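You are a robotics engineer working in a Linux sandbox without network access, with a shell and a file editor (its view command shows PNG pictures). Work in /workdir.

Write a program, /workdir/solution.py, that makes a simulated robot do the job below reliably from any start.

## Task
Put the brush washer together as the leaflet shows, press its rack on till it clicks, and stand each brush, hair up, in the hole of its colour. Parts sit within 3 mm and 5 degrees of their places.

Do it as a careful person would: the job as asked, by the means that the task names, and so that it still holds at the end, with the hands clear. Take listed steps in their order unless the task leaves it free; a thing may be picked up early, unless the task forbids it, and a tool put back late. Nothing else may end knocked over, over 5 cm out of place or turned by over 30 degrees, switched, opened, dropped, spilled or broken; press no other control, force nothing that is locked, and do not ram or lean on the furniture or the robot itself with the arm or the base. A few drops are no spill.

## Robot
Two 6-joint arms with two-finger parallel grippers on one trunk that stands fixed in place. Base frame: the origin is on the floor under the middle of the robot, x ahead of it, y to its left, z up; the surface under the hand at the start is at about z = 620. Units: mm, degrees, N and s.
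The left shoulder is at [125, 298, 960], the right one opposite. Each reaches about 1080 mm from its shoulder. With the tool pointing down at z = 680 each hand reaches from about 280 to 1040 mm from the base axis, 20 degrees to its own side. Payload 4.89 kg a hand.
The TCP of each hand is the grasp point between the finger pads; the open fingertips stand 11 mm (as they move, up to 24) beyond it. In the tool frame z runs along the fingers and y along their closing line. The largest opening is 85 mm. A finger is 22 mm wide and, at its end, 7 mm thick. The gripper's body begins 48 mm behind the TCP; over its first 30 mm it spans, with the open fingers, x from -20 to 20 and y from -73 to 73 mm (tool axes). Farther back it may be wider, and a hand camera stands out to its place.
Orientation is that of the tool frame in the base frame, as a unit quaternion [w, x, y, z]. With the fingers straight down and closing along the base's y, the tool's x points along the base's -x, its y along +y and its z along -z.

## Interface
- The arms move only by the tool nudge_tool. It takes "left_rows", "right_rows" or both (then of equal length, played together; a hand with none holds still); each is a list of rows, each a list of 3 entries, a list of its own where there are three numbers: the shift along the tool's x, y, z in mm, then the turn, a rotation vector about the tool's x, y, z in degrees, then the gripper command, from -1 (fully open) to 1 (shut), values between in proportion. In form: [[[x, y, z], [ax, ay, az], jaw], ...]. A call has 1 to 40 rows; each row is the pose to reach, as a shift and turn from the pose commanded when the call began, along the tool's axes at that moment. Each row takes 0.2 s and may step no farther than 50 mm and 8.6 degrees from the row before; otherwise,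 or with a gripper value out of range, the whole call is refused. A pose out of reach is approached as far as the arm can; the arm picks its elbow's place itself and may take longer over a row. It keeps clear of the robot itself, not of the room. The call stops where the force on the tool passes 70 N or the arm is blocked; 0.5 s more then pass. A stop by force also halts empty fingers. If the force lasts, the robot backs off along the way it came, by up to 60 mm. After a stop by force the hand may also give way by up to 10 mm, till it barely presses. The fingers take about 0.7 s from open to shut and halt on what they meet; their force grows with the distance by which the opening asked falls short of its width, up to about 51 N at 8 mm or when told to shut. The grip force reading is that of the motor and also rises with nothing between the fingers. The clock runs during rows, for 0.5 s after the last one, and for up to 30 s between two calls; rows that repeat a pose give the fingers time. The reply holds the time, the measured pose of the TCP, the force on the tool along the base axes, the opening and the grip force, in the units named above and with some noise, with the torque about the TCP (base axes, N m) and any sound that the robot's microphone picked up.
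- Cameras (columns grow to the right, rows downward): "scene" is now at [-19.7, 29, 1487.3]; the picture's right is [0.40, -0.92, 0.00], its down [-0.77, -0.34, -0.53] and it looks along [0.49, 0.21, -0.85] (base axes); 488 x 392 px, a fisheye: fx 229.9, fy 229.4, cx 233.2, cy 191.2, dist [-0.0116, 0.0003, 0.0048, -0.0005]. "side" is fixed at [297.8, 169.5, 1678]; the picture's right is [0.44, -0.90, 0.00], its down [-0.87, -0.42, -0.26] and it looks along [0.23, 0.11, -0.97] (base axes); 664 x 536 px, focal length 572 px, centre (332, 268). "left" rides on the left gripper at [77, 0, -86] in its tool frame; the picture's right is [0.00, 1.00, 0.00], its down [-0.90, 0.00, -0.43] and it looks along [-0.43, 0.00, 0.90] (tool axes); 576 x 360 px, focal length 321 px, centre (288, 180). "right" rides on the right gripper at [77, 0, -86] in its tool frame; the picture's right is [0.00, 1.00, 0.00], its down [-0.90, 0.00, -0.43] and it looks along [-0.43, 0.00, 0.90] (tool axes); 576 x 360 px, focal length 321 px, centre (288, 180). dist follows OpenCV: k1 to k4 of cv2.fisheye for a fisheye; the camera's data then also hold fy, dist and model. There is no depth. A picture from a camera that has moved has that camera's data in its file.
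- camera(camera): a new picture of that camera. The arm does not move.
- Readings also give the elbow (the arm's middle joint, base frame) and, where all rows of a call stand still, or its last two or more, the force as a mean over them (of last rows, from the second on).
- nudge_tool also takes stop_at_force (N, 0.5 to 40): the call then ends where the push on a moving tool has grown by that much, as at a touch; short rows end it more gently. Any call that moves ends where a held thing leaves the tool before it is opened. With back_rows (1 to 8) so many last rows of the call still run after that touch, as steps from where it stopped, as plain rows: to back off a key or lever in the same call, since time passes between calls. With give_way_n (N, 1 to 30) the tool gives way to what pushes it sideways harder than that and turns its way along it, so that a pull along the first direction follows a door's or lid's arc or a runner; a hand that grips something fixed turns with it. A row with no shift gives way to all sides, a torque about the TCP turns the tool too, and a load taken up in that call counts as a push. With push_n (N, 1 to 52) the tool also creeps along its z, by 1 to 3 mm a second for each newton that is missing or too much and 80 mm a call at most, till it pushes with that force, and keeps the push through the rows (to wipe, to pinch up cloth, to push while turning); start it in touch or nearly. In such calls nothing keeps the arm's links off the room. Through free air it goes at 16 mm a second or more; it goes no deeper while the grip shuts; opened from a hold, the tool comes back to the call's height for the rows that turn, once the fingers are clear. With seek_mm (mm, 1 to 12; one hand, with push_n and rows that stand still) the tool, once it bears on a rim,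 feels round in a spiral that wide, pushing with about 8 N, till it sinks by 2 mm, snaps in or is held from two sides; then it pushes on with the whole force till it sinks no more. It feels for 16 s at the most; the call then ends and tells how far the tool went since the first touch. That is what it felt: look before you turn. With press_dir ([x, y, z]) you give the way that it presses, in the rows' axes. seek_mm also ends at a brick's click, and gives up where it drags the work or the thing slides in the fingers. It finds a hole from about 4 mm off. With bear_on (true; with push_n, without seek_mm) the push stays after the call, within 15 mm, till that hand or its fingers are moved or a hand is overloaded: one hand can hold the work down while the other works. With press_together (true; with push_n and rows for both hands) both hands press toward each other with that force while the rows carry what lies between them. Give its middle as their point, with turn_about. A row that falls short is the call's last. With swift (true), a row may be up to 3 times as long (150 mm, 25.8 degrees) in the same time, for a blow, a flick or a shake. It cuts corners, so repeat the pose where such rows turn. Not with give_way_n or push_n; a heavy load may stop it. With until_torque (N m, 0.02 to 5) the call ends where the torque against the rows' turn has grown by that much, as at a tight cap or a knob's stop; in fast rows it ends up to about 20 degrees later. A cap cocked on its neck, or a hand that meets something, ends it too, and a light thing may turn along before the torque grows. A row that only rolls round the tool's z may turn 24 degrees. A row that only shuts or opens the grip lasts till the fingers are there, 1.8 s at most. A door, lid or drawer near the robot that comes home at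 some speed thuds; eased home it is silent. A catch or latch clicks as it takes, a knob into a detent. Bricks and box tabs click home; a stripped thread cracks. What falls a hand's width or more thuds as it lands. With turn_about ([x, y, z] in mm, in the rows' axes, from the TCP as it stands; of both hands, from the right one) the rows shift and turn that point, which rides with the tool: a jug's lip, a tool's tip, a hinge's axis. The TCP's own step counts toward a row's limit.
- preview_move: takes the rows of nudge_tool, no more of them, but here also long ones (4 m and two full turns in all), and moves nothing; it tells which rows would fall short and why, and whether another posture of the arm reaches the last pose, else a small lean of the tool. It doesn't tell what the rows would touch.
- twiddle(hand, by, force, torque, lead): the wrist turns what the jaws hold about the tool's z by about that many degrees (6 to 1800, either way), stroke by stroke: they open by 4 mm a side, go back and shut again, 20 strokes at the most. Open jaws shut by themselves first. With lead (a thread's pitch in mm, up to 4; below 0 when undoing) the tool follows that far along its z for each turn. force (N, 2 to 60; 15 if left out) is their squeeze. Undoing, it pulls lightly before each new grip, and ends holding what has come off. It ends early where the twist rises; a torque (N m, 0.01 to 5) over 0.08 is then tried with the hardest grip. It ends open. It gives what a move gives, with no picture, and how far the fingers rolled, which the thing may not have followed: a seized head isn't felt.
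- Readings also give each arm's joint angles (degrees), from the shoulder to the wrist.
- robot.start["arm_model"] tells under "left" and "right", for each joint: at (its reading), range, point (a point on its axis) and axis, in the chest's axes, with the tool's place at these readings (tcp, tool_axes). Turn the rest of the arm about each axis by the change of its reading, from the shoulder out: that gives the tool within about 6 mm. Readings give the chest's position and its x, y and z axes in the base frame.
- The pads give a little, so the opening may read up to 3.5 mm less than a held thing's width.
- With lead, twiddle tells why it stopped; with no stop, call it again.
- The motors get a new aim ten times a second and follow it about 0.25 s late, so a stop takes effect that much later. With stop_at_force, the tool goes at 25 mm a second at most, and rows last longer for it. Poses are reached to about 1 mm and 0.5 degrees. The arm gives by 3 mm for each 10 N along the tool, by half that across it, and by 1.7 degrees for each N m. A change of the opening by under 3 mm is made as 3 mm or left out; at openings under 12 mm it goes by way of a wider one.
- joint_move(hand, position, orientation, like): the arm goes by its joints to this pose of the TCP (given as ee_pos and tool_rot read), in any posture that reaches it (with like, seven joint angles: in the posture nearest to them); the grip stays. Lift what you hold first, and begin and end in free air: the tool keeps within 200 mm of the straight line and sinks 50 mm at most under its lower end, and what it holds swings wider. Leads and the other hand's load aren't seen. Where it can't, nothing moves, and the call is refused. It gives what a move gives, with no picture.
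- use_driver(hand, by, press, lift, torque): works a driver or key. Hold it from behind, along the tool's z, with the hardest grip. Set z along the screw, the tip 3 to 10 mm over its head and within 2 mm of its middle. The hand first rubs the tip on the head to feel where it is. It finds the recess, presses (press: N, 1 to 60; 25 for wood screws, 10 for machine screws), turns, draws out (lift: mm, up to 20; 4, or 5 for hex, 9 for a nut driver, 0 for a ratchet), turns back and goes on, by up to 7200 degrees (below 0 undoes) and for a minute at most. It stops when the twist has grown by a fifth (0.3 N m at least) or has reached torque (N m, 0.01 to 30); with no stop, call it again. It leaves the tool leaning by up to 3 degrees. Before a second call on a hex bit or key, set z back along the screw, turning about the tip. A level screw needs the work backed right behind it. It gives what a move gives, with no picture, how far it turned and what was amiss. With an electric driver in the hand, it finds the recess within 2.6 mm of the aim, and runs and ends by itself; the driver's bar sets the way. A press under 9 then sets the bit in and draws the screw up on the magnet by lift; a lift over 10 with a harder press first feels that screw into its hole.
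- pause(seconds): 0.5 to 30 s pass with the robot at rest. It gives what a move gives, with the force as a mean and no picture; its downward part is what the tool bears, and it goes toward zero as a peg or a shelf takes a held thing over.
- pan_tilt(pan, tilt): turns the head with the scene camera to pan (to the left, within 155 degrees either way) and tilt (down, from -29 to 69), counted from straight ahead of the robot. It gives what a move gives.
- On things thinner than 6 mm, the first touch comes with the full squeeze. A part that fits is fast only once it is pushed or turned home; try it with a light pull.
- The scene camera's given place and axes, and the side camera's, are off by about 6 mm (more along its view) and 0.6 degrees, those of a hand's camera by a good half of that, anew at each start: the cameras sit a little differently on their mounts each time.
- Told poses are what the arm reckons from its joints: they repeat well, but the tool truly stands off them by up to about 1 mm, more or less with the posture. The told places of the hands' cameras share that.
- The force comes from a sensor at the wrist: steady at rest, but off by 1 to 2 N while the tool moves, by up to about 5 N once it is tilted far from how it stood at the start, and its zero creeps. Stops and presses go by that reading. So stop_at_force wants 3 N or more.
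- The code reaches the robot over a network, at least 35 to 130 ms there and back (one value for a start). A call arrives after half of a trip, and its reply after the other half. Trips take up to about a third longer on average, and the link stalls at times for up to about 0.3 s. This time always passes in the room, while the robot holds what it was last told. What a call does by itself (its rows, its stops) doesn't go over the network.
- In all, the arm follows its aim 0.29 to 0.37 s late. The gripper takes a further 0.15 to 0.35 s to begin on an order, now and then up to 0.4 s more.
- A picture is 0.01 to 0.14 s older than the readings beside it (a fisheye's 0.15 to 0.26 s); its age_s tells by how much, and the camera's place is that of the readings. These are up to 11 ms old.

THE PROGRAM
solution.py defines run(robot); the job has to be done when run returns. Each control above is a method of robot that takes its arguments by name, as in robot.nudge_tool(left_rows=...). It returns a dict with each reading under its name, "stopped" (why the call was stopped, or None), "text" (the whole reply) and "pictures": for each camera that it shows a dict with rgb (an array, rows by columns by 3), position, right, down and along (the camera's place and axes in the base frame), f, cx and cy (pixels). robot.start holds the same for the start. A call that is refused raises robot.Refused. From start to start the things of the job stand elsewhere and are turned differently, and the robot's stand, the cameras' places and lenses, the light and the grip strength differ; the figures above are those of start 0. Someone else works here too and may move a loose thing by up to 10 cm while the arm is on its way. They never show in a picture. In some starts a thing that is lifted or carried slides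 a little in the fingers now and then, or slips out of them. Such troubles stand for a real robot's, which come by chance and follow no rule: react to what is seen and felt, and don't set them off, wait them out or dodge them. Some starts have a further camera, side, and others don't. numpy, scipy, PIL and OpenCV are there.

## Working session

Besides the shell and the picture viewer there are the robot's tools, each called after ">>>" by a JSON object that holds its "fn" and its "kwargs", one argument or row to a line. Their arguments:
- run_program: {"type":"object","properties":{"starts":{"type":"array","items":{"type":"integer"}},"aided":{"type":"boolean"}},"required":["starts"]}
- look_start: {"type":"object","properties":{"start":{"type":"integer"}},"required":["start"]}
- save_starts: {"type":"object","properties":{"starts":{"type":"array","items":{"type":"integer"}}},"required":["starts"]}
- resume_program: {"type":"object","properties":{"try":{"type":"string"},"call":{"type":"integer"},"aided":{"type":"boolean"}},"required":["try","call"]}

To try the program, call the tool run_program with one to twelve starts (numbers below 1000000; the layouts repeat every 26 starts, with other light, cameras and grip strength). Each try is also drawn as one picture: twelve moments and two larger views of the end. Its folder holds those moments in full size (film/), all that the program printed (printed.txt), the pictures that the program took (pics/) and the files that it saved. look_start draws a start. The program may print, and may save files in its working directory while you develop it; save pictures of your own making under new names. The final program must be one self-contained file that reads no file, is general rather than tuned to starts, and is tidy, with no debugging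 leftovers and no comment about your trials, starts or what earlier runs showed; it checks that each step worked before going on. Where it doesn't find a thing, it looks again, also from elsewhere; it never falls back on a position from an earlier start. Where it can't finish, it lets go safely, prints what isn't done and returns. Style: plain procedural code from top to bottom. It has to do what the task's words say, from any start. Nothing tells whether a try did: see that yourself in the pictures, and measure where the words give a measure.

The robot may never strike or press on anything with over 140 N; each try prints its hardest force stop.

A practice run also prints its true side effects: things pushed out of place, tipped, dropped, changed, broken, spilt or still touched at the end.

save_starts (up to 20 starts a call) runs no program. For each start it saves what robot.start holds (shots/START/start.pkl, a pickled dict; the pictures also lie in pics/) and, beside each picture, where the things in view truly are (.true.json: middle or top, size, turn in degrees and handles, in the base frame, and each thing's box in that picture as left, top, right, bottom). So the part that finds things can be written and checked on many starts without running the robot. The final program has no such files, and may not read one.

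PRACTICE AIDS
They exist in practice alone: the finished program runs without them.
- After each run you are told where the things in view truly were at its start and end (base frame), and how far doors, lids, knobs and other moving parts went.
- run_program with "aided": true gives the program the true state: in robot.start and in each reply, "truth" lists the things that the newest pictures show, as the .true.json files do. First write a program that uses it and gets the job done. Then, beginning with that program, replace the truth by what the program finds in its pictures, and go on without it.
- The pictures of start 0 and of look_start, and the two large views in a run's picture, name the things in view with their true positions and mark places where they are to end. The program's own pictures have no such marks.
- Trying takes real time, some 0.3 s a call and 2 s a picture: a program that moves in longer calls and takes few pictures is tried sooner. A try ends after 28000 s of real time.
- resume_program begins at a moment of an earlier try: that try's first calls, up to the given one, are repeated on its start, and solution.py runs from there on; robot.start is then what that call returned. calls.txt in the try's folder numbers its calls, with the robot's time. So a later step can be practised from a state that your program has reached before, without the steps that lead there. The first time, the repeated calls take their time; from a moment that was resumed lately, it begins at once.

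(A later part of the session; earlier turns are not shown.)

```bash
cd /workdir && cat dev/t_plan.py; cat dev/lg.sh; for r in 025_start175 027_start227 035_start357 042_start357 042_start383 045_start409 026_start199 027_start225 045_start407; do echo "== $r"; ls runs/$r | grep -v pkl | tr '\n' ' '; echo; grep -aE "push|pick comb|TROUBLE|seated\? comb" runs/$r/log.txt | cut -c1-260 | head -24; done
```

```text
import sys; sys.path.insert(0,'/workdir/dev')
from off import *
def true_places(s):
    t=truth(s); P={'basin':true_board(s)}; B=P['basin']
    P['long divider']=B@shift(82,240,3)@turn(z=-90); P['short divider']=B@shift(-5,240,3)@turn(z=90)
    for n,y in (('yellow',-209),('red',-271),('green',-331)): P[n+' brush']=B@shift(-130,y,20)@turn(y=90)
    for n in ('scrub plate','comb','rack'):
        k=t.get(TRUE.get(n,n))
        if not k: continue
        if n=='rack': R=turn(z=k['yaw'])@turn(x=90)
        elif k['tilt']>45: R=turn(z=k['yaw']+90)@turn(x=100)
        else: R=turn(z=k['yaw']+90)
        P[n]=shift(*k['centre'])@R@shift(*-middle(n))
        if n=='rack': P[n]=shift(z=max(0,k['foot_top_z'][1]-(k['centre'][2]+17)))@P[n]
    return P
def put(h,q):
    state.reading[h+'_joint angles']=np.insert(q,2,0); T=chain(h,q)[1]
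    x,y,z,w=Rotation.from_matrix(T[:3,:3]).as_quat(); state.reading[h+'_tool_rot']=[w,x,y,z]; state.reading[h+'_ee_pos']=T[:3,3]; state.aim[h]=T
def setup(s):
    d=boot(s); state.board=true_board(s); state.reading=dict(d)
    state.places={'basin':state.board}
    for h in HANDS[::-1]: choose_home(h); put(h,state.homes[h])
    state.leaflet=scan_for_leaflet([view_of(h,d['pictures'][h]) for h in ('left','right','scene')])[0]
    state.places=true_places(s); state.searching=False
    for h in HANDS: put(h,state.homes[h])
def pidx(h): return next((k for k,q in enumerate(PARKING) if np.abs(q-state.homes[h]).max()<1e-6),'-')
if __name__=='__main__':
  for s in map(int,sys.argv[1:]):
    t0=time.time(); setup(s); o=['homes %s%s lim%d %.0fs'%(pidx('left'),pidx('right'),state.ranges['left'][1,1],time.time()-t0)]
    for name in STEPS:
        t0=time.time()
        if name in state.places:
            T=state.places[name]; r=None
            for lvl,(stage,pat) in enumerate(zip(planners(name),(40,8,2))):
                r=next(pick_options(name,T,*stage,pat),None)
                if r: break
            if r:
                h,g=r[1]; c,S=stage[1](h,g); S=S if lvl else seats(name)[S][0]
                o.append('%s %s%s %.1f(%d/%d w%d)'%(name[:3],h[0],'+'*lvl,r[0],slant(T@g.pose),slant(S@g.pose),g.width))
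            else: o.append(name+' NONE')
            if time.time()-t0>4: o[-1]+=' %.0fs'%(time.time()-t0)
        state.places[name]=seats(name)[0][0]
    print(s,' | '.join(o),flush=True)
#!/bin/bash
# usage: lg.sh run from [count]
grep -v "  fit \|snap [lrs]\|look \|spot \[\]" /workdir/runs/$1/log.txt | sed -n "/$2/,\$p" | grep -v "nudge.* {} .*[0-9.]\] $" | sed -E "s/\[ *-?[0-9]+\. +-?[0-9]+\. +-?[0-9]+\. +-?[0-9]+\. +-?[0-9]+\. +-?[0-9]+\.\] //; s/\{'stop_at_force': ([0-9]+)\}/F\1/; s/'press_dir': \[[^]]*\]//; s/ \(right hand\)| \(left hand\)//; s/: the force on the tool changed by as much as was asked.*//; s/ +/ /g" | cut -c1-${4:-200} | head -${3:-60}
== 025_start175
calls.txt f001.jpg f002.jpg f003.jpg f004.jpg f005.jpg f006.jpg f007.jpg f008.jpg f009.jpg f010.jpg f011.jpg f012.jpg f013.jpg f014.jpg f015.jpg f016.jpg f017.jpg f018.jpg f019.jpg f020.jpg f021.jpg f022.jpg f023.jpg f024.jpg f025.jpg f026.jpg f027.jpg f028.jpg f029.jpg f030.jpg f031.jpg f032.jpg f033.jpg f034.jpg f035.jpg f036.jpg f037.jpg f038.jpg f039.jpg f040.jpg f041.jpg f042.jpg f043.jpg f044.jpg f045.jpg f046.jpg f047.jpg f048.jpg f049.jpg f050.jpg f051.jpg f052.jpg f053.jpg f054.jpg f055.jpg f056.jpg f057.jpg f058.jpg f059.jpg f060.jpg f061.jpg f062.jpg f063.jpg f064.jpg f065.jpg f066.jpg f067.jpg f068.jpg f069.jpg f070.jpg f071.jpg f072.jpg f073.jpg f074.jpg f075.jpg f076.jpg f077.jpg f078.jpg f079.jpg f080.jpg f081.jpg f082.jpg f083.jpg f084.jpg f085.jpg f086.jpg f087.jpg f088.jpg f089.jpg f090.jpg f091.jpg f092.jpg f093.jpg f094.jpg f095.jpg f096.jpg f097.jpg f098.jpg f099.jpg f100.jpg f101.jpg f102.jpg f103.jpg f104.jpg f105.jpg f106.jpg f107.jpg f108.jpg f109.jpg f110.jpg f111.jpg f112.jpg f113.jpg f114.jpg f115.jpg f116.jpg f117.jpg f118.jpg f119.jpg f120.jpg f121.jpg f122.jpg f123.jpg f124.jpg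 f125.jpg f126.jpg f127.jpg f128.jpg f129.jpg f130.jpg f131.jpg f132.jpg f133.jpg f134.jpg f135.jpg f136.jpg f137.jpg f138.jpg f139.jpg f140.jpg f141.jpg f142.jpg f143.jpg f144.jpg f145.jpg f146.jpg f147.jpg f148.jpg f149.jpg f150.jpg f151.jpg f152.jpg f153.jpg f154.jpg f155.jpg f156.jpg f157.jpg f158.jpg f159.jpg f160.jpg f161.jpg f162.jpg f163.jpg f164.jpg f165.jpg f166.jpg f167.jpg f168.jpg f169.jpg f170.jpg f171.jpg f172.jpg f173.jpg f174.jpg f175.jpg f176.jpg f177.jpg f178.jpg f179.jpg f180.jpg f181.jpg f182.jpg f183.jpg f184.jpg f185.jpg f186.jpg f187.jpg f188.jpg f189.jpg f190.jpg f191.jpg f192.jpg f193.jpg f194.jpg f195.jpg f196.jpg f197.jpg f198.jpg f199.jpg f200.jpg f201.jpg f202.jpg f203.jpg f204.jpg f205.jpg f206.jpg f207.jpg f208.jpg f209.jpg f210.jpg f211.jpg f212.jpg f213.jpg f214.jpg f215.jpg f216.jpg f217.jpg f218.jpg f219.jpg f220.jpg f221.jpg f222.jpg f223.jpg f224.jpg f225.jpg f226.jpg f227.jpg f228.jpg f229.jpg f230.jpg f231.jpg f232.jpg f233.jpg f234.jpg f235.jpg f236.jpg f237.jpg f238.jpg f239.jpg f240.jpg f241.jpg f242.jpg f243.jpg f244.jpg f245.jpg f246.jpg f247.jpg f248.jpg f249.jpg f250.jpg f251.jpg f252.jpg f253.jpg f254.jpg f255.jpg f256.jpg f257.jpg f258.jpg f259.jpg f260.jpg f261.jpg f262.jpg f263.jpg f264.jpg f265.jpg f266.jpg f267.jpg f268.jpg f269.jpg f270.jpg f271.jpg f272.jpg f273.jpg f274.jpg f275.jpg f276.jpg f277.jpg f278.jpg f279.jpg f280.jpg f281.jpg f282.jpg f283.jpg f284.jpg f285.jpg f286.jpg f287.jpg f288.jpg f289.jpg f290.jpg f291.jpg f292.jpg f293.jpg f294.jpg f295.jpg f296.jpg f297.jpg f298.jpg f299.jpg f300.jpg f301.jpg f302.jpg f303.jpg f304.jpg f305.jpg f306.jpg f307.jpg f308.jpg f309.jpg f310.jpg f311.jpg f312.jpg f313.jpg f314.jpg f315.jpg f316.jpg f317.jpg f318.jpg f319.jpg f320.jpg f321.jpg f322.jpg f323.jpg f324.jpg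 f325.jpg f326.jpg f327.jpg f328.jpg f329.jpg f330.jpg f331.jpg f332.jpg f333.jpg f334.jpg f335.jpg f336.jpg f337.jpg f338.jpg f339.jpg f340.jpg f341.jpg f342.jpg f343.jpg f344.jpg f345.jpg f346.jpg f347.jpg f348.jpg f349.jpg f350.jpg f351.jpg f352.jpg f353.jpg f354.jpg f355.jpg f356.jpg f357.jpg f358.jpg f359.jpg f360.jpg f361.jpg f362.jpg f363.jpg f364.jpg f365.jpg f366.jpg f367.jpg f368.jpg f369.jpg f370.jpg f371.jpg f372.jpg f373.jpg f374.jpg f375.jpg f376.jpg f377.jpg f378.jpg f379.jpg f380.jpg f381.jpg f382.jpg f383.jpg f384.jpg f385.jpg f386.jpg f387.jpg f388.jpg f389.jpg f390.jpg f391.jpg f392.jpg f393.jpg f394.jpg f395.jpg f396.jpg f397.jpg f398.jpg f399.jpg f400.jpg f401.jpg f402.jpg f403.jpg f404.jpg f405.jpg f406.jpg f407.jpg f408.jpg f409.jpg f410.jpg f411.jpg f412.jpg f413.jpg f414.jpg f415.jpg f416.jpg f417.jpg f418.jpg f419.jpg f420.jpg f421.jpg f422.jpg f423.jpg f424.jpg f425.jpg f426.jpg f427.jpg f428.jpg f429.jpg f430.jpg f431.jpg f432.jpg f433.jpg f434.jpg f435.jpg f436.jpg f437.jpg f438.jpg f439.jpg f440.jpg f441.jpg film film.png log.txt pics printed.txt solution.py 
 498.4 c185 seated? comb [-109.47   78.3   -60.99    0.3    -0.39  -88.59]
 522.9 c194 seated? comb [-107.53   81.54  -58.06    0.51   -0.2   -88.6 ]
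 522.9 c194 bare push right 14.40 [6.8, 8.9, 10.7, 12.3, 12.4, 12.8, 13.7, 13.9, 14.1, 15.8, 16.2, 16.7]
 522.9 c194 push right comb [-137.81   30.32    8.17   24.68  -17.32   19.41] [-60.25  59.96   0.  ]
 571.2 c200 seated? comb [-108.06  166.44  -57.93    0.51   -0.2   -88.6 ]
 585.0 c207 seated? comb [-110.51  171.18  -58.87    0.14    0.99  -88.5 ]
 585.0 c207 pick comb left 10.57 [-51.97   0.    25.33 160.38   0.    81.72] 26
 669.0 c245 seated? comb [-0.84 -0.03 -0.82 -1.05 -0.09  0.1 ]
 781.1 c267 TROUBLE the rack slipped out of the fingers
1032.3 c351 nudge left 10 {'push_n': 15, 'press_dir': [0.007072619287980344, -0.0013973320752680217, 0.9999740124220621]} off 0.50 0.00 [ 1.4  0.5 15.1] 0.00 [-35.  27. 136. 163.  90.  10.] 
1035.1 c352 nudge left 10 {'push_n': 30, 'press_dir': [0.007072619287980344, -0.0013973320752680217, 0.9999740124220621]} off 1.20 0.10 [-4.3 -3.1 30.6] 0.00 [-35.  27. 135. 163.  90.  10.] heard: snap
1388.2 c493 TROUBLE the green brush did not go in
1437.6 c524 TROUBLE the green brush did not go in
1441.0 c525 TROUBLE there was no free place for the green brush
1443.1 c526 TROUBLE there was no free place for the green brush
1444.9 c527 TROUBLE there was no free place for the green brush
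1444.9 c527 TROUBLE there was no free place for the green brush
1444.9 c527 TROUBLE there was no free place for the green brush
1444.9 c527 TROUBLE there was no free place for the green brush
1444.9 c527 TROUBLE there was no free place for the green brush
1444.9 c527 TROUBLE there was no free place for the green brush
== 027_start227
calls.txt f001.jpg f002.jpg f003.jpg f004.jpg f005.jpg f006.jpg f007.jpg f008.jpg f009.jpg f010.jpg f011.jpg f012.jpg f013.jpg f014.jpg f015.jpg f016.jpg f017.jpg f018.jpg f019.jpg f020.jpg f021.jpg f022.jpg f023.jpg f024.jpg f025.jpg f026.jpg f027.jpg f028.jpg f029.jpg f030.jpg f031.jpg f032.jpg f033.jpg f034.jpg f035.jpg f036.jpg f037.jpg f038.jpg f039.jpg f040.jpg f041.jpg f042.jpg f043.jpg f044.jpg f045.jpg f046.jpg f047.jpg f048.jpg f049.jpg f050.jpg f051.jpg f052.jpg f053.jpg f054.jpg f055.jpg f056.jpg f057.jpg f058.jpg f059.jpg f060.jpg f061.jpg f062.jpg f063.jpg f064.jpg f065.jpg f066.jpg f067.jpg f068.jpg f069.jpg f070.jpg f071.jpg f072.jpg f073.jpg f074.jpg f075.jpg f076.jpg f077.jpg f078.jpg f079.jpg f080.jpg f081.jpg f082.jpg f083.jpg f084.jpg f085.jpg f086.jpg f087.jpg f088.jpg f089.jpg f090.jpg f091.jpg f092.jpg f093.jpg f094.jpg f095.jpg f096.jpg f097.jpg f098.jpg f099.jpg f100.jpg f101.jpg f102.jpg f103.jpg f104.jpg f105.jpg f106.jpg f107.jpg f108.jpg f109.jpg f110.jpg f111.jpg f112.jpg f113.jpg f114.jpg f115.jpg f116.jpg f117.jpg f118.jpg f119.jpg f120.jpg f121.jpg f122.jpg f123.jpg f124.jpg f125.jpg f126.jpg f127.jpg f128.jpg f129.jpg f130.jpg f131.jpg f132.jpg f133.jpg f134.jpg f135.jpg f136.jpg f137.jpg f138.jpg f139.jpg f140.jpg f141.jpg f142.jpg f143.jpg f144.jpg f145.jpg f146.jpg f147.jpg f148.jpg f149.jpg f150.jpg f151.jpg f152.jpg f153.jpg f154.jpg f155.jpg f156.jpg f157.jpg f158.jpg f159.jpg f160.jpg f161.jpg f162.jpg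 f163.jpg f164.jpg f165.jpg f166.jpg f167.jpg f168.jpg f169.jpg f170.jpg f171.jpg f172.jpg f173.jpg f174.jpg f175.jpg f176.jpg f177.jpg f178.jpg f179.jpg f180.jpg f181.jpg f182.jpg f183.jpg f184.jpg f185.jpg f186.jpg f187.jpg f188.jpg f189.jpg f190.jpg f191.jpg f192.jpg f193.jpg f194.jpg f195.jpg f196.jpg f197.jpg f198.jpg f199.jpg f200.jpg f201.jpg f202.jpg f203.jpg f204.jpg f205.jpg f206.jpg f207.jpg f208.jpg f209.jpg f210.jpg f211.jpg f212.jpg f213.jpg f214.jpg f215.jpg f216.jpg f217.jpg f218.jpg f219.jpg f220.jpg f221.jpg f222.jpg f223.jpg f224.jpg f225.jpg f226.jpg f227.jpg f228.jpg f229.jpg f230.jpg f231.jpg f232.jpg f233.jpg f234.jpg f235.jpg f236.jpg f237.jpg f238.jpg f239.jpg f240.jpg f241.jpg f242.jpg f243.jpg f244.jpg f245.jpg f246.jpg f247.jpg f248.jpg f249.jpg f250.jpg f251.jpg f252.jpg f253.jpg f254.jpg f255.jpg f256.jpg f257.jpg f258.jpg f259.jpg f260.jpg f261.jpg f262.jpg f263.jpg f264.jpg f265.jpg f266.jpg f267.jpg f268.jpg f269.jpg f270.jpg f271.jpg f272.jpg f273.jpg f274.jpg f275.jpg f276.jpg f277.jpg f278.jpg f279.jpg f280.jpg f281.jpg f282.jpg f283.jpg f284.jpg f285.jpg f286.jpg f287.jpg f288.jpg f289.jpg f290.jpg f291.jpg f292.jpg f293.jpg f294.jpg f295.jpg f296.jpg f297.jpg f298.jpg f299.jpg f300.jpg f301.jpg f302.jpg f303.jpg f304.jpg f305.jpg f306.jpg f307.jpg f308.jpg f309.jpg f310.jpg f311.jpg film film.png log.txt pics printed.txt solution.py 
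 528.0 c190 seated? comb [111.38 -83.81 -61.77   2.58  -4.93 -88.94]
 547.1 c197 seated? comb [107.35 -81.66 -57.81  -1.22   0.72 -88.92]
 547.1 c197 bare push right 14.74 [6.9, 8.8, 10.2, 12.4, 12.6, 13.1, 14.1, 14.4, 14.9, 15.2, 15.2, 15.8]
 547.1 c197 push right comb [-137.28   27.48    7.88   24.67  -17.33   19.38] [-60.27  59.93   0.  ]
 597.2 c203 seated? comb [ 106.82 -166.68  -57.67   -1.22    0.72  -88.92]
 611.6 c210 seated? comb [ 109.66 -167.26  -58.97    0.04   -1.13  -88.92]
 611.6 c210 pick comb left 16.96 [  58.63    0.     29.24   -0.   -126.     -0.  ] 26
 680.4 c232 seated? comb [   7.42 -287.51   25.53  -23.73  -87.88  -23.58]
 696.0 c239 seated? comb [   7.89 -287.24   24.45  -23.44  -87.95  -23.26]
 696.0 c239 pick comb left 5.50 [   4.98    0.     19.86   -0.   -144.     -0.  ] 26
 762.8 c272 seated? comb [ 0.12  0.34 -0.64  0.35  0.09  0.25]
1043.2 c352 nudge left 10 {'push_n': 15, 'press_dir': [0.01076668125945783, 0.00013393383668467785, 0.9999420286378531]} off 0.40 0.10 [-1.7 -1.7 15.7] 0.00 [-35.  27. 136. 163.  90.  10.] 
1045.9 c353 nudge left 10 {'push_n': 30, 'press_dir': [0.008919673958130307, -0.000631693628590134, 0.9999600193905955]} off 1.20 0.20 [-4.4 -3.  30.5] 0.00 [-35.  27. 136. 163.  90.  10.] heard: snap
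== 035_start357
calls.txt f001.jpg f002.jpg f003.jpg f004.jpg f005.jpg f006.jpg f007.jpg f008.jpg f009.jpg f010.jpg f011.jpg f012.jpg f013.jpg f014.jpg f015.jpg f016.jpg f017.jpg f018.jpg f019.jpg f020.jpg f021.jpg f022.jpg f023.jpg f024.jpg f025.jpg f026.jpg f027.jpg f028.jpg f029.jpg f030.jpg f031.jpg f032.jpg f033.jpg f034.jpg f035.jpg f036.jpg f037.jpg f038.jpg f039.jpg f040.jpg f041.jpg f042.jpg f043.jpg f044.jpg f045.jpg f046.jpg f047.jpg f048.jpg f049.jpg f050.jpg f051.jpg f052.jpg f053.jpg f054.jpg f055.jpg f056.jpg f057.jpg f058.jpg f059.jpg f060.jpg f061.jpg f062.jpg f063.jpg f064.jpg f065.jpg f066.jpg f067.jpg f068.jpg f069.jpg f070.jpg f071.jpg f072.jpg f073.jpg f074.jpg f075.jpg f076.jpg f077.jpg f078.jpg f079.jpg f080.jpg f081.jpg f082.jpg f083.jpg f084.jpg f085.jpg f086.jpg f087.jpg f088.jpg f089.jpg f090.jpg f091.jpg f092.jpg f093.jpg f094.jpg f095.jpg f096.jpg f097.jpg f098.jpg f099.jpg f100.jpg f101.jpg f102.jpg f103.jpg f104.jpg f105.jpg f106.jpg f107.jpg f108.jpg f109.jpg f110.jpg f111.jpg f112.jpg f113.jpg f114.jpg f115.jpg f116.jpg f117.jpg f118.jpg f119.jpg f120.jpg f121.jpg f122.jpg f123.jpg f124.jpg f125.jpg f126.jpg f127.jpg f128.jpg f129.jpg f130.jpg f131.jpg f132.jpg f133.jpg f134.jpg f135.jpg f136.jpg f137.jpg f138.jpg f139.jpg f140.jpg f141.jpg f142.jpg f143.jpg f144.jpg f145.jpg f146.jpg f147.jpg f148.jpg f149.jpg f150.jpg f151.jpg f152.jpg f153.jpg f154.jpg f155.jpg f156.jpg f157.jpg f158.jpg f159.jpg f160.jpg f161.jpg f162.jpg f163.jpg f164.jpg f165.jpg f166.jpg f167.jpg f168.jpg f169.jpg f170.jpg f171.jpg f172.jpg f173.jpg f174.jpg f175.jpg f176.jpg f177.jpg f178.jpg f179.jpg f180.jpg f181.jpg f182.jpg f183.jpg f184.jpg f185.jpg f186.jpg f187.jpg f188.jpg f189.jpg f190.jpg f191.jpg f192.jpg f193.jpg f194.jpg f195.jpg f196.jpg f197.jpg f198.jpg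 f199.jpg f200.jpg f201.jpg f202.jpg f203.jpg f204.jpg f205.jpg f206.jpg f207.jpg f208.jpg f209.jpg f210.jpg f211.jpg f212.jpg f213.jpg f214.jpg f215.jpg f216.jpg f217.jpg f218.jpg f219.jpg f220.jpg f221.jpg f222.jpg f223.jpg f224.jpg f225.jpg f226.jpg f227.jpg f228.jpg f229.jpg f230.jpg f231.jpg f232.jpg f233.jpg f234.jpg f235.jpg f236.jpg f237.jpg f238.jpg f239.jpg f240.jpg f241.jpg f242.jpg f243.jpg f244.jpg f245.jpg f246.jpg f247.jpg f248.jpg f249.jpg f250.jpg f251.jpg f252.jpg f253.jpg f254.jpg f255.jpg f256.jpg f257.jpg f258.jpg f259.jpg f260.jpg f261.jpg f262.jpg f263.jpg f264.jpg f265.jpg f266.jpg f267.jpg f268.jpg f269.jpg f270.jpg f271.jpg f272.jpg f273.jpg f274.jpg f275.jpg f276.jpg f277.jpg f278.jpg f279.jpg f280.jpg f281.jpg f282.jpg f283.jpg f284.jpg f285.jpg f286.jpg f287.jpg f288.jpg f289.jpg f290.jpg f291.jpg f292.jpg f293.jpg f294.jpg f295.jpg f296.jpg f297.jpg f298.jpg f299.jpg f300.jpg f301.jpg f302.jpg f303.jpg f304.jpg f305.jpg f306.jpg f307.jpg f308.jpg f309.jpg f310.jpg f311.jpg f312.jpg f313.jpg f314.jpg f315.jpg f316.jpg f317.jpg f318.jpg f319.jpg f320.jpg f321.jpg f322.jpg f323.jpg f324.jpg f325.jpg f326.jpg f327.jpg f328.jpg f329.jpg f330.jpg f331.jpg f332.jpg f333.jpg f334.jpg f335.jpg f336.jpg f337.jpg f338.jpg f339.jpg f340.jpg f341.jpg f342.jpg f343.jpg f344.jpg f345.jpg f346.jpg f347.jpg f348.jpg f349.jpg f350.jpg f351.jpg film film.png log.txt pics printed.txt solution.py 
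< truncated lines 87-162 >
...9.jpg f400.jpg f401.jpg f402.jpg f403.jpg f404.jpg f405.jpg f406.jpg f407.jpg f408.jpg f409.jpg f410.jpg f411.jpg f412.jpg f413.jpg f414.jpg f415.jpg f416.jpg f417.jpg f418.jpg f419.jpg f420.jpg f421.jpg f422.jpg f423.jpg f424.jpg f425.jpg f426.jpg f427.jpg f428.jpg f429.jpg f430.jpg f431.jpg f432.jpg f433.jpg f434.jpg f435.jpg f436.jpg f437.jpg f438.jpg f439.jpg f440.jpg f441.jpg f442.jpg f443.jpg f444.jpg f445.jpg f446.jpg f447.jpg f448.jpg f449.jpg f450.jpg f451.jpg f452.jpg f453.jpg f454.jpg f455.jpg f456.jpg f457.jpg f458.jpg f459.jpg film film.png log.txt pics printed.txt solution.py 
 374.9 c118 TROUBLE the short divider slipped out of the fingers
 591.6 c210 seated? comb [ 44.27 -97.46 -60.94   1.2    0.63  -1.19]
 637.2 c221 seated? comb [ 43.32 -98.94 -58.92  -0.17  -0.15  -1.44]
 637.2 c221 bare push left inf [4.9, 5.1, 5.1, 5.2, 5.3, 5.5, 5.8, 6.1, 6.2, 6.2, 6.4, 6.7]
 743.6 c242 push left comb [-77.55 126.22   2.68   3.39  79.95  -4.04] [-12.44  21.68   0.  ]
 818.2 c257 push left comb [-77.7  125.35   1.67   3.05  71.95  -4.2 ] [-14.93  26.02   0.  ]
 931.9 c273 push left comb [-77.58 125.98   0.35   3.05  71.95  -4.2 ] [-14.93  26.02   0.  ]
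1040.2 c288 push left comb [-77.48 125.67   2.28   3.39  79.95  -4.04] [-12.44  21.68   0.  ]
1140.5 c303 push left comb [-77.5  125.93   0.52   3.05  71.95  -4.2 ] [-14.93  26.02   0.  ]
1308.4 c329 seated? comb [-42.51 102.43 -59.23   0.61  -0.04  -3.04]
1346.1 c339 seated? comb [-42.57 102.24 -59.06   0.41  -0.01  -2.95]
1346.1 c339 bare push left 7.91 [4.7, 4.7, 4.8, 5.3, 5.4, 5.6, 5.6, 5.8, 5.8, 5.8, 6.2, 6.6]
1346.1 c339 push left comb [-89.28 116.99   8.25   2.79  32.42  78.18] [-7.69 29.    0.  ]
1395.6 c345 seated? comb [-27.92 128.91 -59.15   0.41  -0.01  -2.95]
1422.0 c353 seated? comb [-37.28 127.54 -59.23  -0.26   0.06  -0.49]
1422.0 c353 pick comb left 4.50 [   5.4     0.     29.62   -0.   -162.     -0.  ] 26
1477.0 c384 seated? comb [-0.12  0.24 -0.25  0.21 -0.22 -0.2 ]
1731.2 c461 nudge left 10 {'push_n': 15, 'press_dir': [0.010427785286058838, -0.004393594874939603, 0.9999359767595638]} off 1.30 0.30 [-2.5 -1.5 15.6] 0.00 [-35.  27. 136. 163.  90.  10.] heard: snap
1796.9 c482 TROUBLE the red brush was not gripped
1875.5 c504 TROUBLE the red brush was not gripped
1955.7 c526 TROUBLE the red brush was not gripped
2036.2 c548 TROUBLE the red brush was not gripped
2116.0 c570 TROUBLE the red brush was not gripped
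2195.8 c592 TROUBLE the red brush was not gripped
== 027_start225
calls.txt f001.jpg f002.jpg f003.jpg f004.jpg f005.jpg f006.jpg f007.jpg f008.jpg f009.jpg f010.jpg f011.jpg f012.jpg f013.jpg f014.jpg f015.jpg f016.jpg f017.jpg f018.jpg f019.jpg f020.jpg f021.jpg f022.jpg f023.jpg f024.jpg f025.jpg f026.jpg f027.jpg f028.jpg f029.jpg f030.jpg f031.jpg f032.jpg f033.jpg f034.jpg f035.jpg f036.jpg f037.jpg f038.jpg f039.jpg f040.jpg f041.jpg f042.jpg f043.jpg f044.jpg f045.jpg f046.jpg f047.jpg f048.jpg f049.jpg f050.jpg f051.jpg f052.jpg f053.jpg f054.jpg f055.jpg f056.jpg f057.jpg f058.jpg f059.jpg f060.jpg f061.jpg f062.jpg f063.jpg f064.jpg f065.jpg f066.jpg f067.jpg f068.jpg f069.jpg f070.jpg f071.jpg f072.jpg f073.jpg f074.jpg f075.jpg f076.jpg f077.jpg f078.jpg f079.jpg f080.jpg f081.jpg f082.jpg f083.jpg f084.jpg f085.jpg f086.jpg f087.jpg f088.jpg f089.jpg f090.jpg f091.jpg f092.jpg f093.jpg f094.jpg f095.jpg f096.jpg f097.jpg f098.jpg f099.jpg f100.jpg f101.jpg f102.jpg f103.jpg f104.jpg f105.jpg f106.jpg f107.jpg f108.jpg f109.jpg f110.jpg f111.jpg f112.jpg f113.jpg f114.jpg f115.jpg f116.jpg f117.jpg f118.jpg f119.jpg f120.jpg f121.jpg f122.jpg f123.jpg f124.jpg f125.jpg f126.jpg f127.jpg f128.jpg f129.jpg f130.jpg f131.jpg f132.jpg f133.jpg f134.jpg f135.jpg f136.jpg f137.jpg f138.jpg f139.jpg f140.jpg f141.jpg f142.jpg f143.jpg f144.jpg f145.jpg f146.jpg f147.jpg f148.jpg f149.jpg f150.jpg f151.jpg f152.jpg f153.jpg f154.jpg f155.jpg f156.jpg f157.jpg f158.jpg f159.jpg f160.jpg f161.jpg f162.jpg f163.jpg f164.jpg f165.jpg f166.jpg f167.jpg f168.jpg f169.jpg f170.jpg f171.jpg f172.jpg f173.jpg f174.jpg f175.jpg f176.jpg f177.jpg f178.jpg f179.jpg f180.jpg f181.jpg f182.jpg f183.jpg f184.jpg f185.jpg f186.jpg f187.jpg f188.jpg f189.jpg f190.jpg f191.jpg f192.jpg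 f193.jpg f194.jpg f195.jpg f196.jpg f197.jpg f198.jpg f199.jpg f200.jpg f201.jpg f202.jpg f203.jpg f204.jpg f205.jpg f206.jpg f207.jpg f208.jpg f209.jpg f210.jpg f211.jpg f212.jpg f213.jpg f214.jpg f215.jpg f216.jpg f217.jpg f218.jpg f219.jpg f220.jpg f221.jpg f222.jpg f223.jpg f224.jpg f225.jpg f226.jpg f227.jpg f228.jpg f229.jpg f230.jpg f231.jpg f232.jpg f233.jpg f234.jpg f235.jpg f236.jpg f237.jpg f238.jpg f239.jpg f240.jpg f241.jpg f242.jpg f243.jpg f244.jpg f245.jpg f246.jpg f247.jpg f248.jpg f249.jpg f250.jpg f251.jpg f252.jpg f253.jpg f254.jpg f255.jpg f256.jpg f257.jpg f258.jpg f259.jpg f260.jpg f261.jpg f262.jpg f263.jpg f264.jpg f265.jpg f266.jpg f267.jpg f268.jpg f269.jpg f270.jpg f271.jpg f272.jpg f273.jpg f274.jpg f275.jpg f276.jpg f277.jpg f278.jpg f279.jpg f280.jpg f281.jpg f282.jpg f283.jpg f284.jpg f285.jpg f286.jpg f287.jpg f288.jpg f289.jpg f290.jpg f291.jpg f292.jpg f293.jpg f294.jpg f295.jpg f296.jpg f297.jpg f298.jpg f299.jpg f300.jpg f301.jpg f302.jpg f303.jpg f304.jpg f305.jpg f306.jpg f307.jpg f308.jpg f309.jpg f310.jpg f311.jpg f312.jpg f313.jpg f314.jpg f315.jpg f316.jpg f317.jpg f318.jpg f319.jpg f320.jpg f321.jpg f322.jpg f323.jpg f324.jpg f325.jpg f326.jpg f327.jpg f328.jpg f329.jpg f330.jpg f331.jpg f332.jpg f333.jpg f334.jpg f335.jpg f336.jpg f337.jpg f338.jpg f339.jpg f340.jpg f341.jpg f342.jpg f343.jpg f344.jpg f345.jpg f346.jpg f347.jpg f348.jpg f349.jpg f350.jpg f351.jpg f352.jpg f353.jpg f354.jpg f355.jpg f356.jpg f357.jpg f358.jpg f359.jpg f360.jpg f361.jpg f362.jpg f363.jpg f364.jpg f365.jpg f366.jpg f367.jpg f368.jpg f369.jpg f370.jpg f371.jpg f372.jpg f373.jpg f374.jpg f375.jpg f376.jpg f377.jpg f378.jpg f379.jpg f380.jpg f381.jpg f382.jpg f383.jpg f384.jpg f385.jpg f386.jpg f387.jpg f388.jpg f389.jpg f390.jpg f391.jpg f392.jpg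 f393.jpg f394.jpg f395.jpg f396.jpg f397.jpg f398.jpg f399.jpg f400.jpg f401.jpg f402.jpg f403.jpg f404.jpg f405.jpg f406.jpg f407.jpg f408.jpg f409.jpg f410.jpg f411.jpg f412.jpg f413.jpg f414.jpg f415.jpg f416.jpg f417.jpg f418.jpg f419.jpg f420.jpg f421.jpg f422.jpg f423.jpg f424.jpg f425.jpg f426.jpg f427.jpg f428.jpg f429.jpg f430.jpg f431.jpg f432.jpg f433.jpg f434.jpg f435.jpg f436.jpg f437.jpg f438.jpg f439.jpg f440.jpg f441.jpg f442.jpg f443.jpg f444.jpg f445.jpg f446.jpg f447.jpg f448.jpg f449.jpg f450.jpg f451.jpg f452.jpg f453.jpg f454.jpg f455.jpg f456.jpg f457.jpg f458.jpg f459.jpg f460.jpg f461.jpg f462.jpg f463.jpg f464.jpg f465.jpg f466.jpg f467.jpg f468.jpg f469.jpg f470.jpg f471.jpg f472.jpg f473.jpg f474.jpg f475.jpg f476.jpg f477.jpg f478.jpg f479.jpg f480.jpg f481.jpg f482.jpg f483.jpg f484.jpg f485.jpg f486.jpg f487.jpg f488.jpg f489.jpg f490.jpg f491.jpg f492.jpg f493.jpg f494.jpg f495.jpg f496.jpg f497.jpg f498.jpg f499.jpg f500.jpg f501.jpg f502.jpg f503.jpg f504.jpg f505.jpg f506.jpg f507.jpg f508.jpg f509.jpg f510.jpg f511.jpg f512.jpg f513.jpg f514.jpg f515.jpg f516.jpg f517.jpg f518.jpg f519.jpg f520.jpg f521.jpg f522.jpg f523.jpg f524.jpg f525.jpg f526.jpg f527.jpg f528.jpg f529.jpg f530.jpg f531.jpg f532.jpg f533.jpg f534.jpg f535.jpg f536.jpg f537.jpg f538.jpg f539.jpg f540.jpg f541.jpg f542.jpg f543.jpg f544.jpg f545.jpg f546.jpg f547.jpg f548.jpg f549.jpg f550.jpg f551.jpg f552.jpg f553.jpg f554.jpg f555.jpg f556.jpg f557.jpg f558.jpg f559.jpg f560.jpg f561.jpg f562.jpg f563.jpg f564.jpg f565.jpg f566.jpg f567.jpg f568.jpg f569.jpg f570.jpg f571.jpg f572.jpg film film.png log.txt pics printed.txt solution.py 
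 512.4 c175 TROUBLE the scrub plate slipped out of the fingers
 599.3 c216 seated? comb [ 42.37 -98.03 -59.68   1.12  -0.91  -2.  ]
 630.6 c225 seated? comb [ 41.97 -99.27 -58.84  -1.14  -0.25  -1.24]
 630.6 c225 bare push left inf [5.0, 5.1, 5.3, 5.6, 5.8, 6.3, 6.3, 6.4, 6.8, 7.1, 7.7, 7.8]
 735.3 c244 push left comb [-155.3   166.83    4.18    0.09   66.05   80.79] [73.49 42.71  0.  ]
 792.2 c257 push left comb [-73.58 123.4   -1.65 -81.14 -46.69 124.41] [-17.59  30.26   0.  ]
 942.7 c281 seated? comb [-42.36 122.5  -59.49  -0.08   0.29  12.17]
 990.8 c290 seated? comb [  42.12 -122.23  -59.51   -0.13   -0.23   12.22]
 990.8 c290 pick comb left 4.72 [ -5.4    0.    29.62 177.78   0.    28.16] 26
1020.6 c302 TROUBLE the comb slipped out of the fingers
1055.7 c313 seated? comb [-34.76 126.84 -58.9    0.52   0.03  12.09]
1055.7 c313 pick comb left 4.68 [   5.4     0.     29.62   -0.   -162.     -0.  ] 26
1114.3 c344 seated? comb [ 0.61  0.04 -0.25 -0.07  0.09  0.18]
1225.3 c370 TROUBLE the rack could not be brought to a free place
1241.9 c373 TROUBLE the left arm was stopped on its way: stopped in row 5 (left hand): the force on the tool passed its limit at 92 N (the readings are from after the stop); the commanded pose is now the measured one
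1244.2 c374 TROUBLE the rack slipped out of the fingers
1462.7 c452 nudge left 10 {'push_n': 15, 'press_dir': [0.010773599276955767, 0.00017215338866930418, 0.999941948275914]} off 1.20 0.00 [-0.7  0.2 12.7] 0.00 [-35.  27. 136. 164.  90.  10.] heard: snap | stops so far: 1, the hardest at 92 N
== 045_start407
calls.txt f001.jpg f002.jpg f003.jpg f004.jpg f005.jpg f006.jpg f007.jpg f008.jpg f009.jpg f010.jpg f011.jpg f012.jpg f013.jpg f014.jpg f015.jpg f016.jpg f017.jpg f018.jpg f019.jpg f020.jpg f021.jpg f022.jpg f023.jpg f024.jpg f025.jpg f026.jpg f027.jpg f028.jpg f029.jpg f030.jpg f031.jpg f032.jpg f033.jpg f034.jpg f035.jpg f036.jpg f037.jpg f038.jpg f039.jpg f040.jpg f041.jpg f042.jpg f043.jpg f044.jpg f045.jpg f046.jpg f047.jpg f048.jpg f049.jpg f050.jpg f051.jpg f052.jpg f053.jpg f054.jpg f055.jpg f056.jpg f057.jpg f058.jpg f059.jpg f060.jpg f061.jpg f062.jpg f063.jpg f064.jpg f065.jpg f066.jpg f067.jpg f068.jpg f069.jpg f070.jpg f071.jpg f072.jpg f073.jpg f074.jpg f075.jpg f076.jpg f077.jpg f078.jpg f079.jpg f080.jpg f081.jpg f082.jpg f083.jpg f084.jpg f085.jpg f086.jpg f087.jpg f088.jpg f089.jpg f090.jpg f091.jpg f092.jpg f093.jpg f094.jpg f095.jpg f096.jpg f097.jpg f098.jpg f099.jpg f100.jpg f101.jpg f102.jpg f103.jpg f104.jpg f105.jpg f106.jpg f107.jpg f108.jpg f109.jpg f110.jpg f111.jpg f112.jpg f113.jpg f114.jpg f115.jpg f116.jpg f117.jpg f118.jpg f119.jpg f120.jpg f121.jpg f122.jpg f123.jpg f124.jpg f125.jpg f126.jpg f127.jpg f128.jpg f129.jpg f130.jpg f131.jpg f132.jpg f133.jpg f134.jpg f135.jpg f136.jpg f137.jpg f138.jpg f139.jpg f140.jpg f141.jpg f142.jpg f143.jpg f144.jpg f145.jpg f146.jpg f147.jpg f148.jpg f149.jpg f150.jpg f151.jpg f152.jpg f153.jpg f154.jpg f155.jpg f156.jpg f157.jpg f158.jpg f159.jpg f160.jpg f161.jpg f162.jpg f163.jpg f164.jpg f165.jpg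 f166.jpg f167.jpg f168.jpg f169.jpg f170.jpg f171.jpg f172.jpg f173.jpg f174.jpg f175.jpg f176.jpg f177.jpg f178.jpg f179.jpg f180.jpg f181.jpg f182.jpg f183.jpg f184.jpg f185.jpg f186.jpg f187.jpg f188.jpg f189.jpg f190.jpg f191.jpg f192.jpg f193.jpg f194.jpg f195.jpg f196.jpg f197.jpg f198.jpg f199.jpg f200.jpg f201.jpg f202.jpg f203.jpg f204.jpg f205.jpg f206.jpg f207.jpg f208.jpg f209.jpg f210.jpg f211.jpg f212.jpg f213.jpg f214.jpg f215.jpg f216.jpg f217.jpg f218.jpg f219.jpg f220.jpg f221.jpg f222.jpg f223.jpg f224.jpg f225.jpg f226.jpg f227.jpg f228.jpg f229.jpg f230.jpg f231.jpg f232.jpg f233.jpg f234.jpg f235.jpg f236.jpg f237.jpg f238.jpg f239.jpg f240.jpg f241.jpg f242.jpg f243.jpg f244.jpg f245.jpg f246.jpg f247.jpg f248.jpg f249.jpg f250.jpg f251.jpg f252.jpg f253.jpg f254.jpg f255.jpg f256.jpg f257.jpg f258.jpg f259.jpg f260.jpg f261.jpg f262.jpg f263.jpg f264.jpg f265.jpg f266.jpg f267.jpg f268.jpg f269.jpg f270.jpg f271.jpg f272.jpg f273.jpg f274.jpg f275.jpg f276.jpg f277.jpg f278.jpg f279.jpg f280.jpg f281.jpg f282.jpg f283.jpg f284.jpg f285.jpg f286.jpg f287.jpg f288.jpg f289.jpg f290.jpg f291.jpg f292.jpg f293.jpg f294.jpg f295.jpg f296.jpg f297.jpg f298.jpg f299.jpg f300.jpg f301.jpg f302.jpg f303.jpg f304.jpg f305.jpg f306.jpg f307.jpg f308.jpg f309.jpg f310.jpg f311.jpg f312.jpg f313.jpg f314.jpg f315.jpg f316.jpg f317.jpg f318.jpg f319.jpg f320.jpg f321.jpg f322.jpg f323.jpg f324.jpg f325.jpg f326.jpg f327.jpg f328.jpg f329.jpg f330.jpg f331.jpg f332.jpg f333.jpg f334.jpg f335.jpg f336.jpg f337.jpg f338.jpg f339.jpg f340.jpg f341.jpg f342.jpg f343.jpg f344.jpg f345.jpg f346.jpg f347.jpg f348.jpg f349.jpg f350.jpg f351.jpg f352.jpg f353.jpg f354.jpg f355.jpg f356.jpg f357.jpg f358.jpg f359.jpg f360.jpg f361.jpg f362.jpg f363.jpg f364.jpg f365.jpg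 f366.jpg f367.jpg f368.jpg f369.jpg f370.jpg f371.jpg f372.jpg f373.jpg f374.jpg f375.jpg f376.jpg f377.jpg f378.jpg f379.jpg f380.jpg film film.png log.txt pics printed.txt solution.py 
 535.3 c186 seated? comb [ 41.48 -99.48 -58.45   0.22   0.05  -1.59]
 579.5 c197 seated? comb [ 41.65 -99.52 -58.57  -0.63  -0.02  -1.44]
 579.5 c197 bare push left inf [4.9, 5.0, 5.2, 5.2, 5.5, 5.7, 5.8, 6.1, 6.2, 6.7, 6.9, 7.1]
 684.9 c216 push left comb [-66.59 127.04   2.76   3.67  79.94  -4.38] [-21.71  12.4    0.  ]
 819.2 c242 seated? comb [  44.71 -119.55  -58.72   -0.04   -0.11   11.69]
 860.2 c252 seated? comb [  44.31 -120.05  -58.5    -0.27   -0.19   11.83]
 860.2 c252 pick comb left 4.56 [ -5.4    0.    29.62 177.78   0.    28.16] 26
 882.1 c260 TROUBLE the comb was not gripped
 887.1 c261 seated? comb [  44.31 -120.05  -58.5    -0.27   -0.19   11.83]
 918.1 c270 seated? comb [  44.38 -119.87  -58.73   -0.22   -0.1    11.83]
 918.1 c270 pick comb left 6.11 [-37.73   0.    30.27 179.45   0.    14.12] 26
 980.7 c302 seated? comb [-0.04 -0.01 -0.28 -0.34 -0.08  0.13]
1251.8 c384 nudge left 10 {'push_n': 15, 'press_dir': [0.003688573315390003, 0.0015425669552985276, 0.9999920074251021]} off 0.40 0.10 [-0.9  0.8 15.1] 0.00 [-35.  27. 135. 163.  90.  10.] 
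1254.5 c385 nudge left 10 {'push_n': 30, 'press_dir': [0.005532832334599484, 0.0023138388744912254, 0.9999820167963123]} off 1.30 0.10 [-4.9 -2.  29.6] 0.00 [-35.  27. 135. 163.  90.  10.] heard: snap
```

```bash
cd /workdir && cat dev/p4_look.py; sed -n 1,400p runs/050_start461/calls.txt | cut -c1-150 | awk 'NR>=150' | head -5
```

```text
from p3_see import *
# ---------------------------------------------------------------- looking

POOR_VIEWS = {'rack': [(0, 0, 1.5), (0.4, 0, 0), (-0.4, 0, 0)],
              **dict.fromkeys(BRUSHES, [(0, 0, 1), (0, 0, -1)])}   # directions in which a look tells little


def cheapest(options, extra, patience=40):
    """Yields options, the cheapest first. Their extra cost is worked out for at most so many possible ones ahead."""
    waiting = []
    for n, (cost, option) in enumerate(sorted(options, key=lambda entry: entry[0]) + [(np.inf, None)]):
        while waiting and (waiting[0][0] <= cost or len(waiting) >= patience):
            yield heapq.heappop(waiting)[::2]
        total = np.inf if option is None else cost + extra(option)
        if total < np.inf:
            heapq.heappush(waiting, (total, n, option))


def strain(hand, q):
    """A cost that grows as a joint nears the end of its range."""
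    return 3 / (np.abs(q - state.ranges[hand]).min() + 2)


def neighbour_of(hand):
    """Balls over the other arm as it will stand: where it is while it holds something, or else at home."""
    return arm_now(other(hand)) if state.held[other(hand)] else state.parked[other(hand)]


def make_room(hand):
    if not state.held[other(hand)]:
        go_home(other(hand))


def look(hands, points, distance, elevation, shun=(), name=None, keep_out=()):
    """Takes a picture of some points with one of the hands, if possible not along the directions to shun.

    Gives None if there is no place to take it from.
    """
    target, world, solids = points.mean(0), surroundings(), screens(name)
    neighbours = {hand: neighbour_of(hand) for hand in hands}
    options = []
    for heading, steeper in itertools.product(range(0, 360, 15), (0, 14, -14, -26, 28)):
        gaze = shift(*target) @ turn(z=heading) @ turn(y=elevation + steeper - 90) @ DOWN
        alike = sum(max(side @ turn(z=heading)[:3, 0] + 0.3, 0) ** 2 for side in shun)
        for hand, farther in itertools.product(hands, (0, 60, 140, 220, 280, 340, 420)):
            T = gaze @ shift(z=-distance - farther) @ turn(y=AIM) @ shift(*-state.mounts[hand][:3, 3])
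            q = solve(hand, T)
            if q is not None:
                cost = np.abs(q - joints(hand)).mean() / 40 + abs(steeper) / 20 + farther / 60 + 3 * alike
                options.append((cost + strain(hand, q) + (not is_home(other(hand))), (hand, T, q)))

    def hindrance(option):
        hand, T, q = option
        load, beside = state.held[hand], np.concatenate([neighbours[hand], *keep_out])
        if clearance(hand, q, width(hand) if load else OPEN, load, world, beside) < 22:
            return np.inf
        arms = np.concatenate([neighbours[hand][neighbours[hand][:, 3] > 2], *arm_balls(hand, q, OPEN)[:3]])
        hidden = 1 - in_sight(points, (T @ state.mounts[hand])[:3, 3], solids, arms).mean()
        return 6 * hidden + 15 * hidden ** 2

    for _, (hand, T, _) in itertools.islice(cheapest(options, hindrance, 100), 6):
        make_room(hand)
        if travel(hand, T):
            set_fingers(hand, state.opening[hand] if state.held[hand] else OPEN)
            rest()
            log('look', hand, name, round(np.linalg.norm((T @ state.mounts[hand])[:3, 3] - target))) #DEV
            return snap(hand)
    return None


def headings(views, target):
    return [unit((target - eye(view)[:3, 3]) * [1, 1, 0]) for view in views]


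def points_on(name):
    """Some points of a part where it now is, spread around its middle."""
    T, points = things(None)[name], part_balls(name)[:, :3]
    points = apply(T, points[::len(points) // 25 + 1])
    return points - points.mean(0) + centre(name, T)


def look_at(hands, name, earlier=(), distance=240, elevation=60, shun=()):
    """Takes a picture of a part, from another side than the earlier ones."""
    points = points_on(name)
    view = look(hands, points, distance, elevation, [*headings(earlier, points.mean(0)), *shun], name)
    if view is None:
        raise Trouble(f'there was no place from which to see the {name}')
    return view


def move_washer(change):
    """Notes a change in the pose of the basin. What has been fitted to it goes along."""
    for name in ['basin'] + state.done:
        state.places[name] = change @ state.places[name]


def refit_washer(name, views):
    """Notes where the washer stands by one of its parts in the first view. Gives the views shifted to agree on that."""
    result = fit(name, state.places[name], views, (3, 3, 1, 0.2, 0.2, 1), slack=2.5)
    log('washer', name, float(result.share), float(result.weight)) #DEV
    if result.share < 0.6:
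        state.washer_lost = True
        raise Trouble(f'the {name} was not where it had been')
    back = views[0].holder @ inv(result.views[0].holder)
    move_washer(back @ result.pose @ inv(state.places[name]))
    for view in result.views:
        view.holder = back @ view.holder
    return result.views


def find_board():
    """Finds the table with the head's camera, turning the head until it shows."""
    view = view_of('scene', state.robot.start['pictures']['scene'])
    for pan in (0, 40, -40, 80, -80, None):
        state.board, quality = scan_for_board(view)
        log('board', twist(state.board), float(quality)) #DEV
        if quality > 0.45:
            return view
        if pan is not None:
            note(state.robot.pan_tilt(pan=pan, tilt=55))
            rest(1)
            view = snap('scene')
    raise Trouble('the table with the basin was not found')


def find_basin(hands):
    """Looks for the basin, with what has been fitted to it, about where it was last seen."""
    def fit_at(T):
        move_washer(T @ inv(state.places['basin']))
        return fit('basin', T, views[-1:], (12, 12, 4, 1, 1, 4))

    last, views = state.places['basin'], []
    for distance in (400, 400, 480, 480):
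        views.append(look_at(hands, 'basin', views, distance, elevation=72))
        washer = {name: state.places.pop(name) for name in ['basin'] + state.done}
        guesses = [shift(*T[:2, 3] - last[:2, 3]) @ last @ turn(z=yaw) @ shift(x=back)
                   for overlap, T in search('basin', views[-1], UPRIGHT) if overlap > 0.45
                   for yaw in (0, (twist(inv(last) @ T)[5] + 90) % 180 - 90) for back in (0, -20)]
        state.places.update(washer)
        result = fit_at(max(map(fit_at, guesses + [last]), key=lambda result: result.merit).pose)
        state.washer_lost = result.share < 0.78 or result.weight < 60
        log('basin', len(guesses), float(result.share), float(result.weight), twist(result.pose)) #DEV
        found = last if state.washer_lost else shift(z=last[2, 3] - result.pose[2, 3]) @ level(result.pose)
        move_washer(found @ inv(state.places['basin']))
        if not state.washer_lost:
            return
    raise Trouble('the basin was not found')


def calibrate(hand, doubt):
    """Works out how a hand's camera sits on its mount, from pictures of the basin taken from several sides.

    The doubt tells by about how many mm the basin's place may be off.
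    """
    views, told = [], state.mounts[hand]
    for _ in range(6):
        views.append(look_at([hand], 'basin', views, distance=280, elevation=68))
        if len(views) >= 3:
            spread = np.array([1, 1, 0.4, 0.04, 0.04, 0.3]) * doubt
            rough = fit('basin', state.places['basin'], views, spread, calibrate=True)
            result = fit('basin', rough.pose, views, spread / 2, calibrate=True)
            if result.share > 0.7:
                move_washer(result.pose @ inv(state.places['basin']))
                return views
            state.mounts[hand] = told
    raise Trouble(f'the pictures of the {hand} camera did not agree')


def survey(names):
    """Looks over the table, patch by patch and from changing sides, until these parts have been seen."""
    patches = [(0, 300), (0, -300), (150, -330), (150, 330), (-90, 300), (-90, -300), (0, 0), (170, 0)]
    for name in set(names) & set(state.last_seen) - set(things(None)):
        here = tuple(apply(inv(state.board), state.last_seen[name])[:2])
        patches = sorted(patches + [here], key=lambda patch: np.hypot(*np.subtract(patch, here)))
    views, state.searching = {patch: [] for patch in patches}, True
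    for x, y in patches * 2:
        missing = [name for name in STEPS if name not in things(None)]
        if not set(missing) & set(names):
            break
        points = apply(state.board, lattice(np.array([box(x - 90, x + 90, y - 130, y + 130, 90, 90)]), 3)[0])
        view = look(HANDS, points, 400, 72, headings(views[x, y], points.mean(0)))
        if view:
            views[x, y].append(view)
            spot(missing, view)
    state.searching = False


def inspect(name):
    """Looks closely at a part from two sides or more, to know its pose and which way round it lies."""
    views = []
    for _ in range(7):
        if name not in state.places:
            survey([name])
        if name not in state.places:
            break
        T, hands = state.places[name], [views[0].camera] if views else HANDS
        shun, standing = [T[:3, :3] @ side for side in POOR_VIEWS.get(name, [])], name in BRUSHES and T[2, 2] > 0.8
        views.append(look_at(hands, name, views, elevation=38 if standing else 60, shun=shun))
        recheck([loose for loose in STEPS if loose not in state.done + [name]], views[-1])
        result = best_fit(name, lookalikes(name, T), views, LOOSE)
        if result.share < 0.85:
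            result = max(filter(None, (result, fit_anyhow(name, views))), key=lambda result: result.merit)
        log('inspect', name, len(views), float(result.share), twist(inv(state.board) @ result.pose)) #DEV
        state.places[name] = unrolled(result.pose) if name in BRUSHES else result.pose
        if result.share < (0.65 if views[1:] else 0.5):
            forget(name)
            views = []
        elif len(views) > (2 if result.share < 0.8 or name == 'rack' and ring_match(result.pose, views) < 1.5 else 1):
            return
    raise Trouble(f'the {name} could not be made out')


def get_bearings():
    """Finds the table, a place for each arm to wait, the true mounts of the cameras, the leaflet and the parts."""
    scene = find_board()
    state.places['basin'] = state.board
    find_basin(['right'])
    state.board = level(state.places['basin'])
    for hand in ('right', 'left'):
        choose_home(hand)
        go_home(hand)
    log('homes', *state.homes.values(), state.ranges['left'][1]) #DEV
    near, far = sorted(HANDS, key=lambda hand: (state.backward[hand] or state.ranges[hand][1, 1] <= 0,
                                                apart(state.shoulders[hand], state.board)[0]))
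    views = calibrate(near, 5) + calibrate(far, 0.5)
    state.board = level(state.places['basin'])
    front = look(HANDS, apply(state.board, [[210, y, 30] for y in (-200, 0, 200)]), 480, 55)
    state.leaflet = scan_for_leaflet([view for view in (scene, front, *views) if view])[0]
    log('leaflet', twist(inv(state.board) @ state.leaflet)) #DEV
    survey(STEPS)
150 452.4 s nudge_tool
151 454.3 s nudge_tool
152 456.2 s nudge_tool
153 459.1 s nudge_tool
154 478.4 s nudge_tool
```

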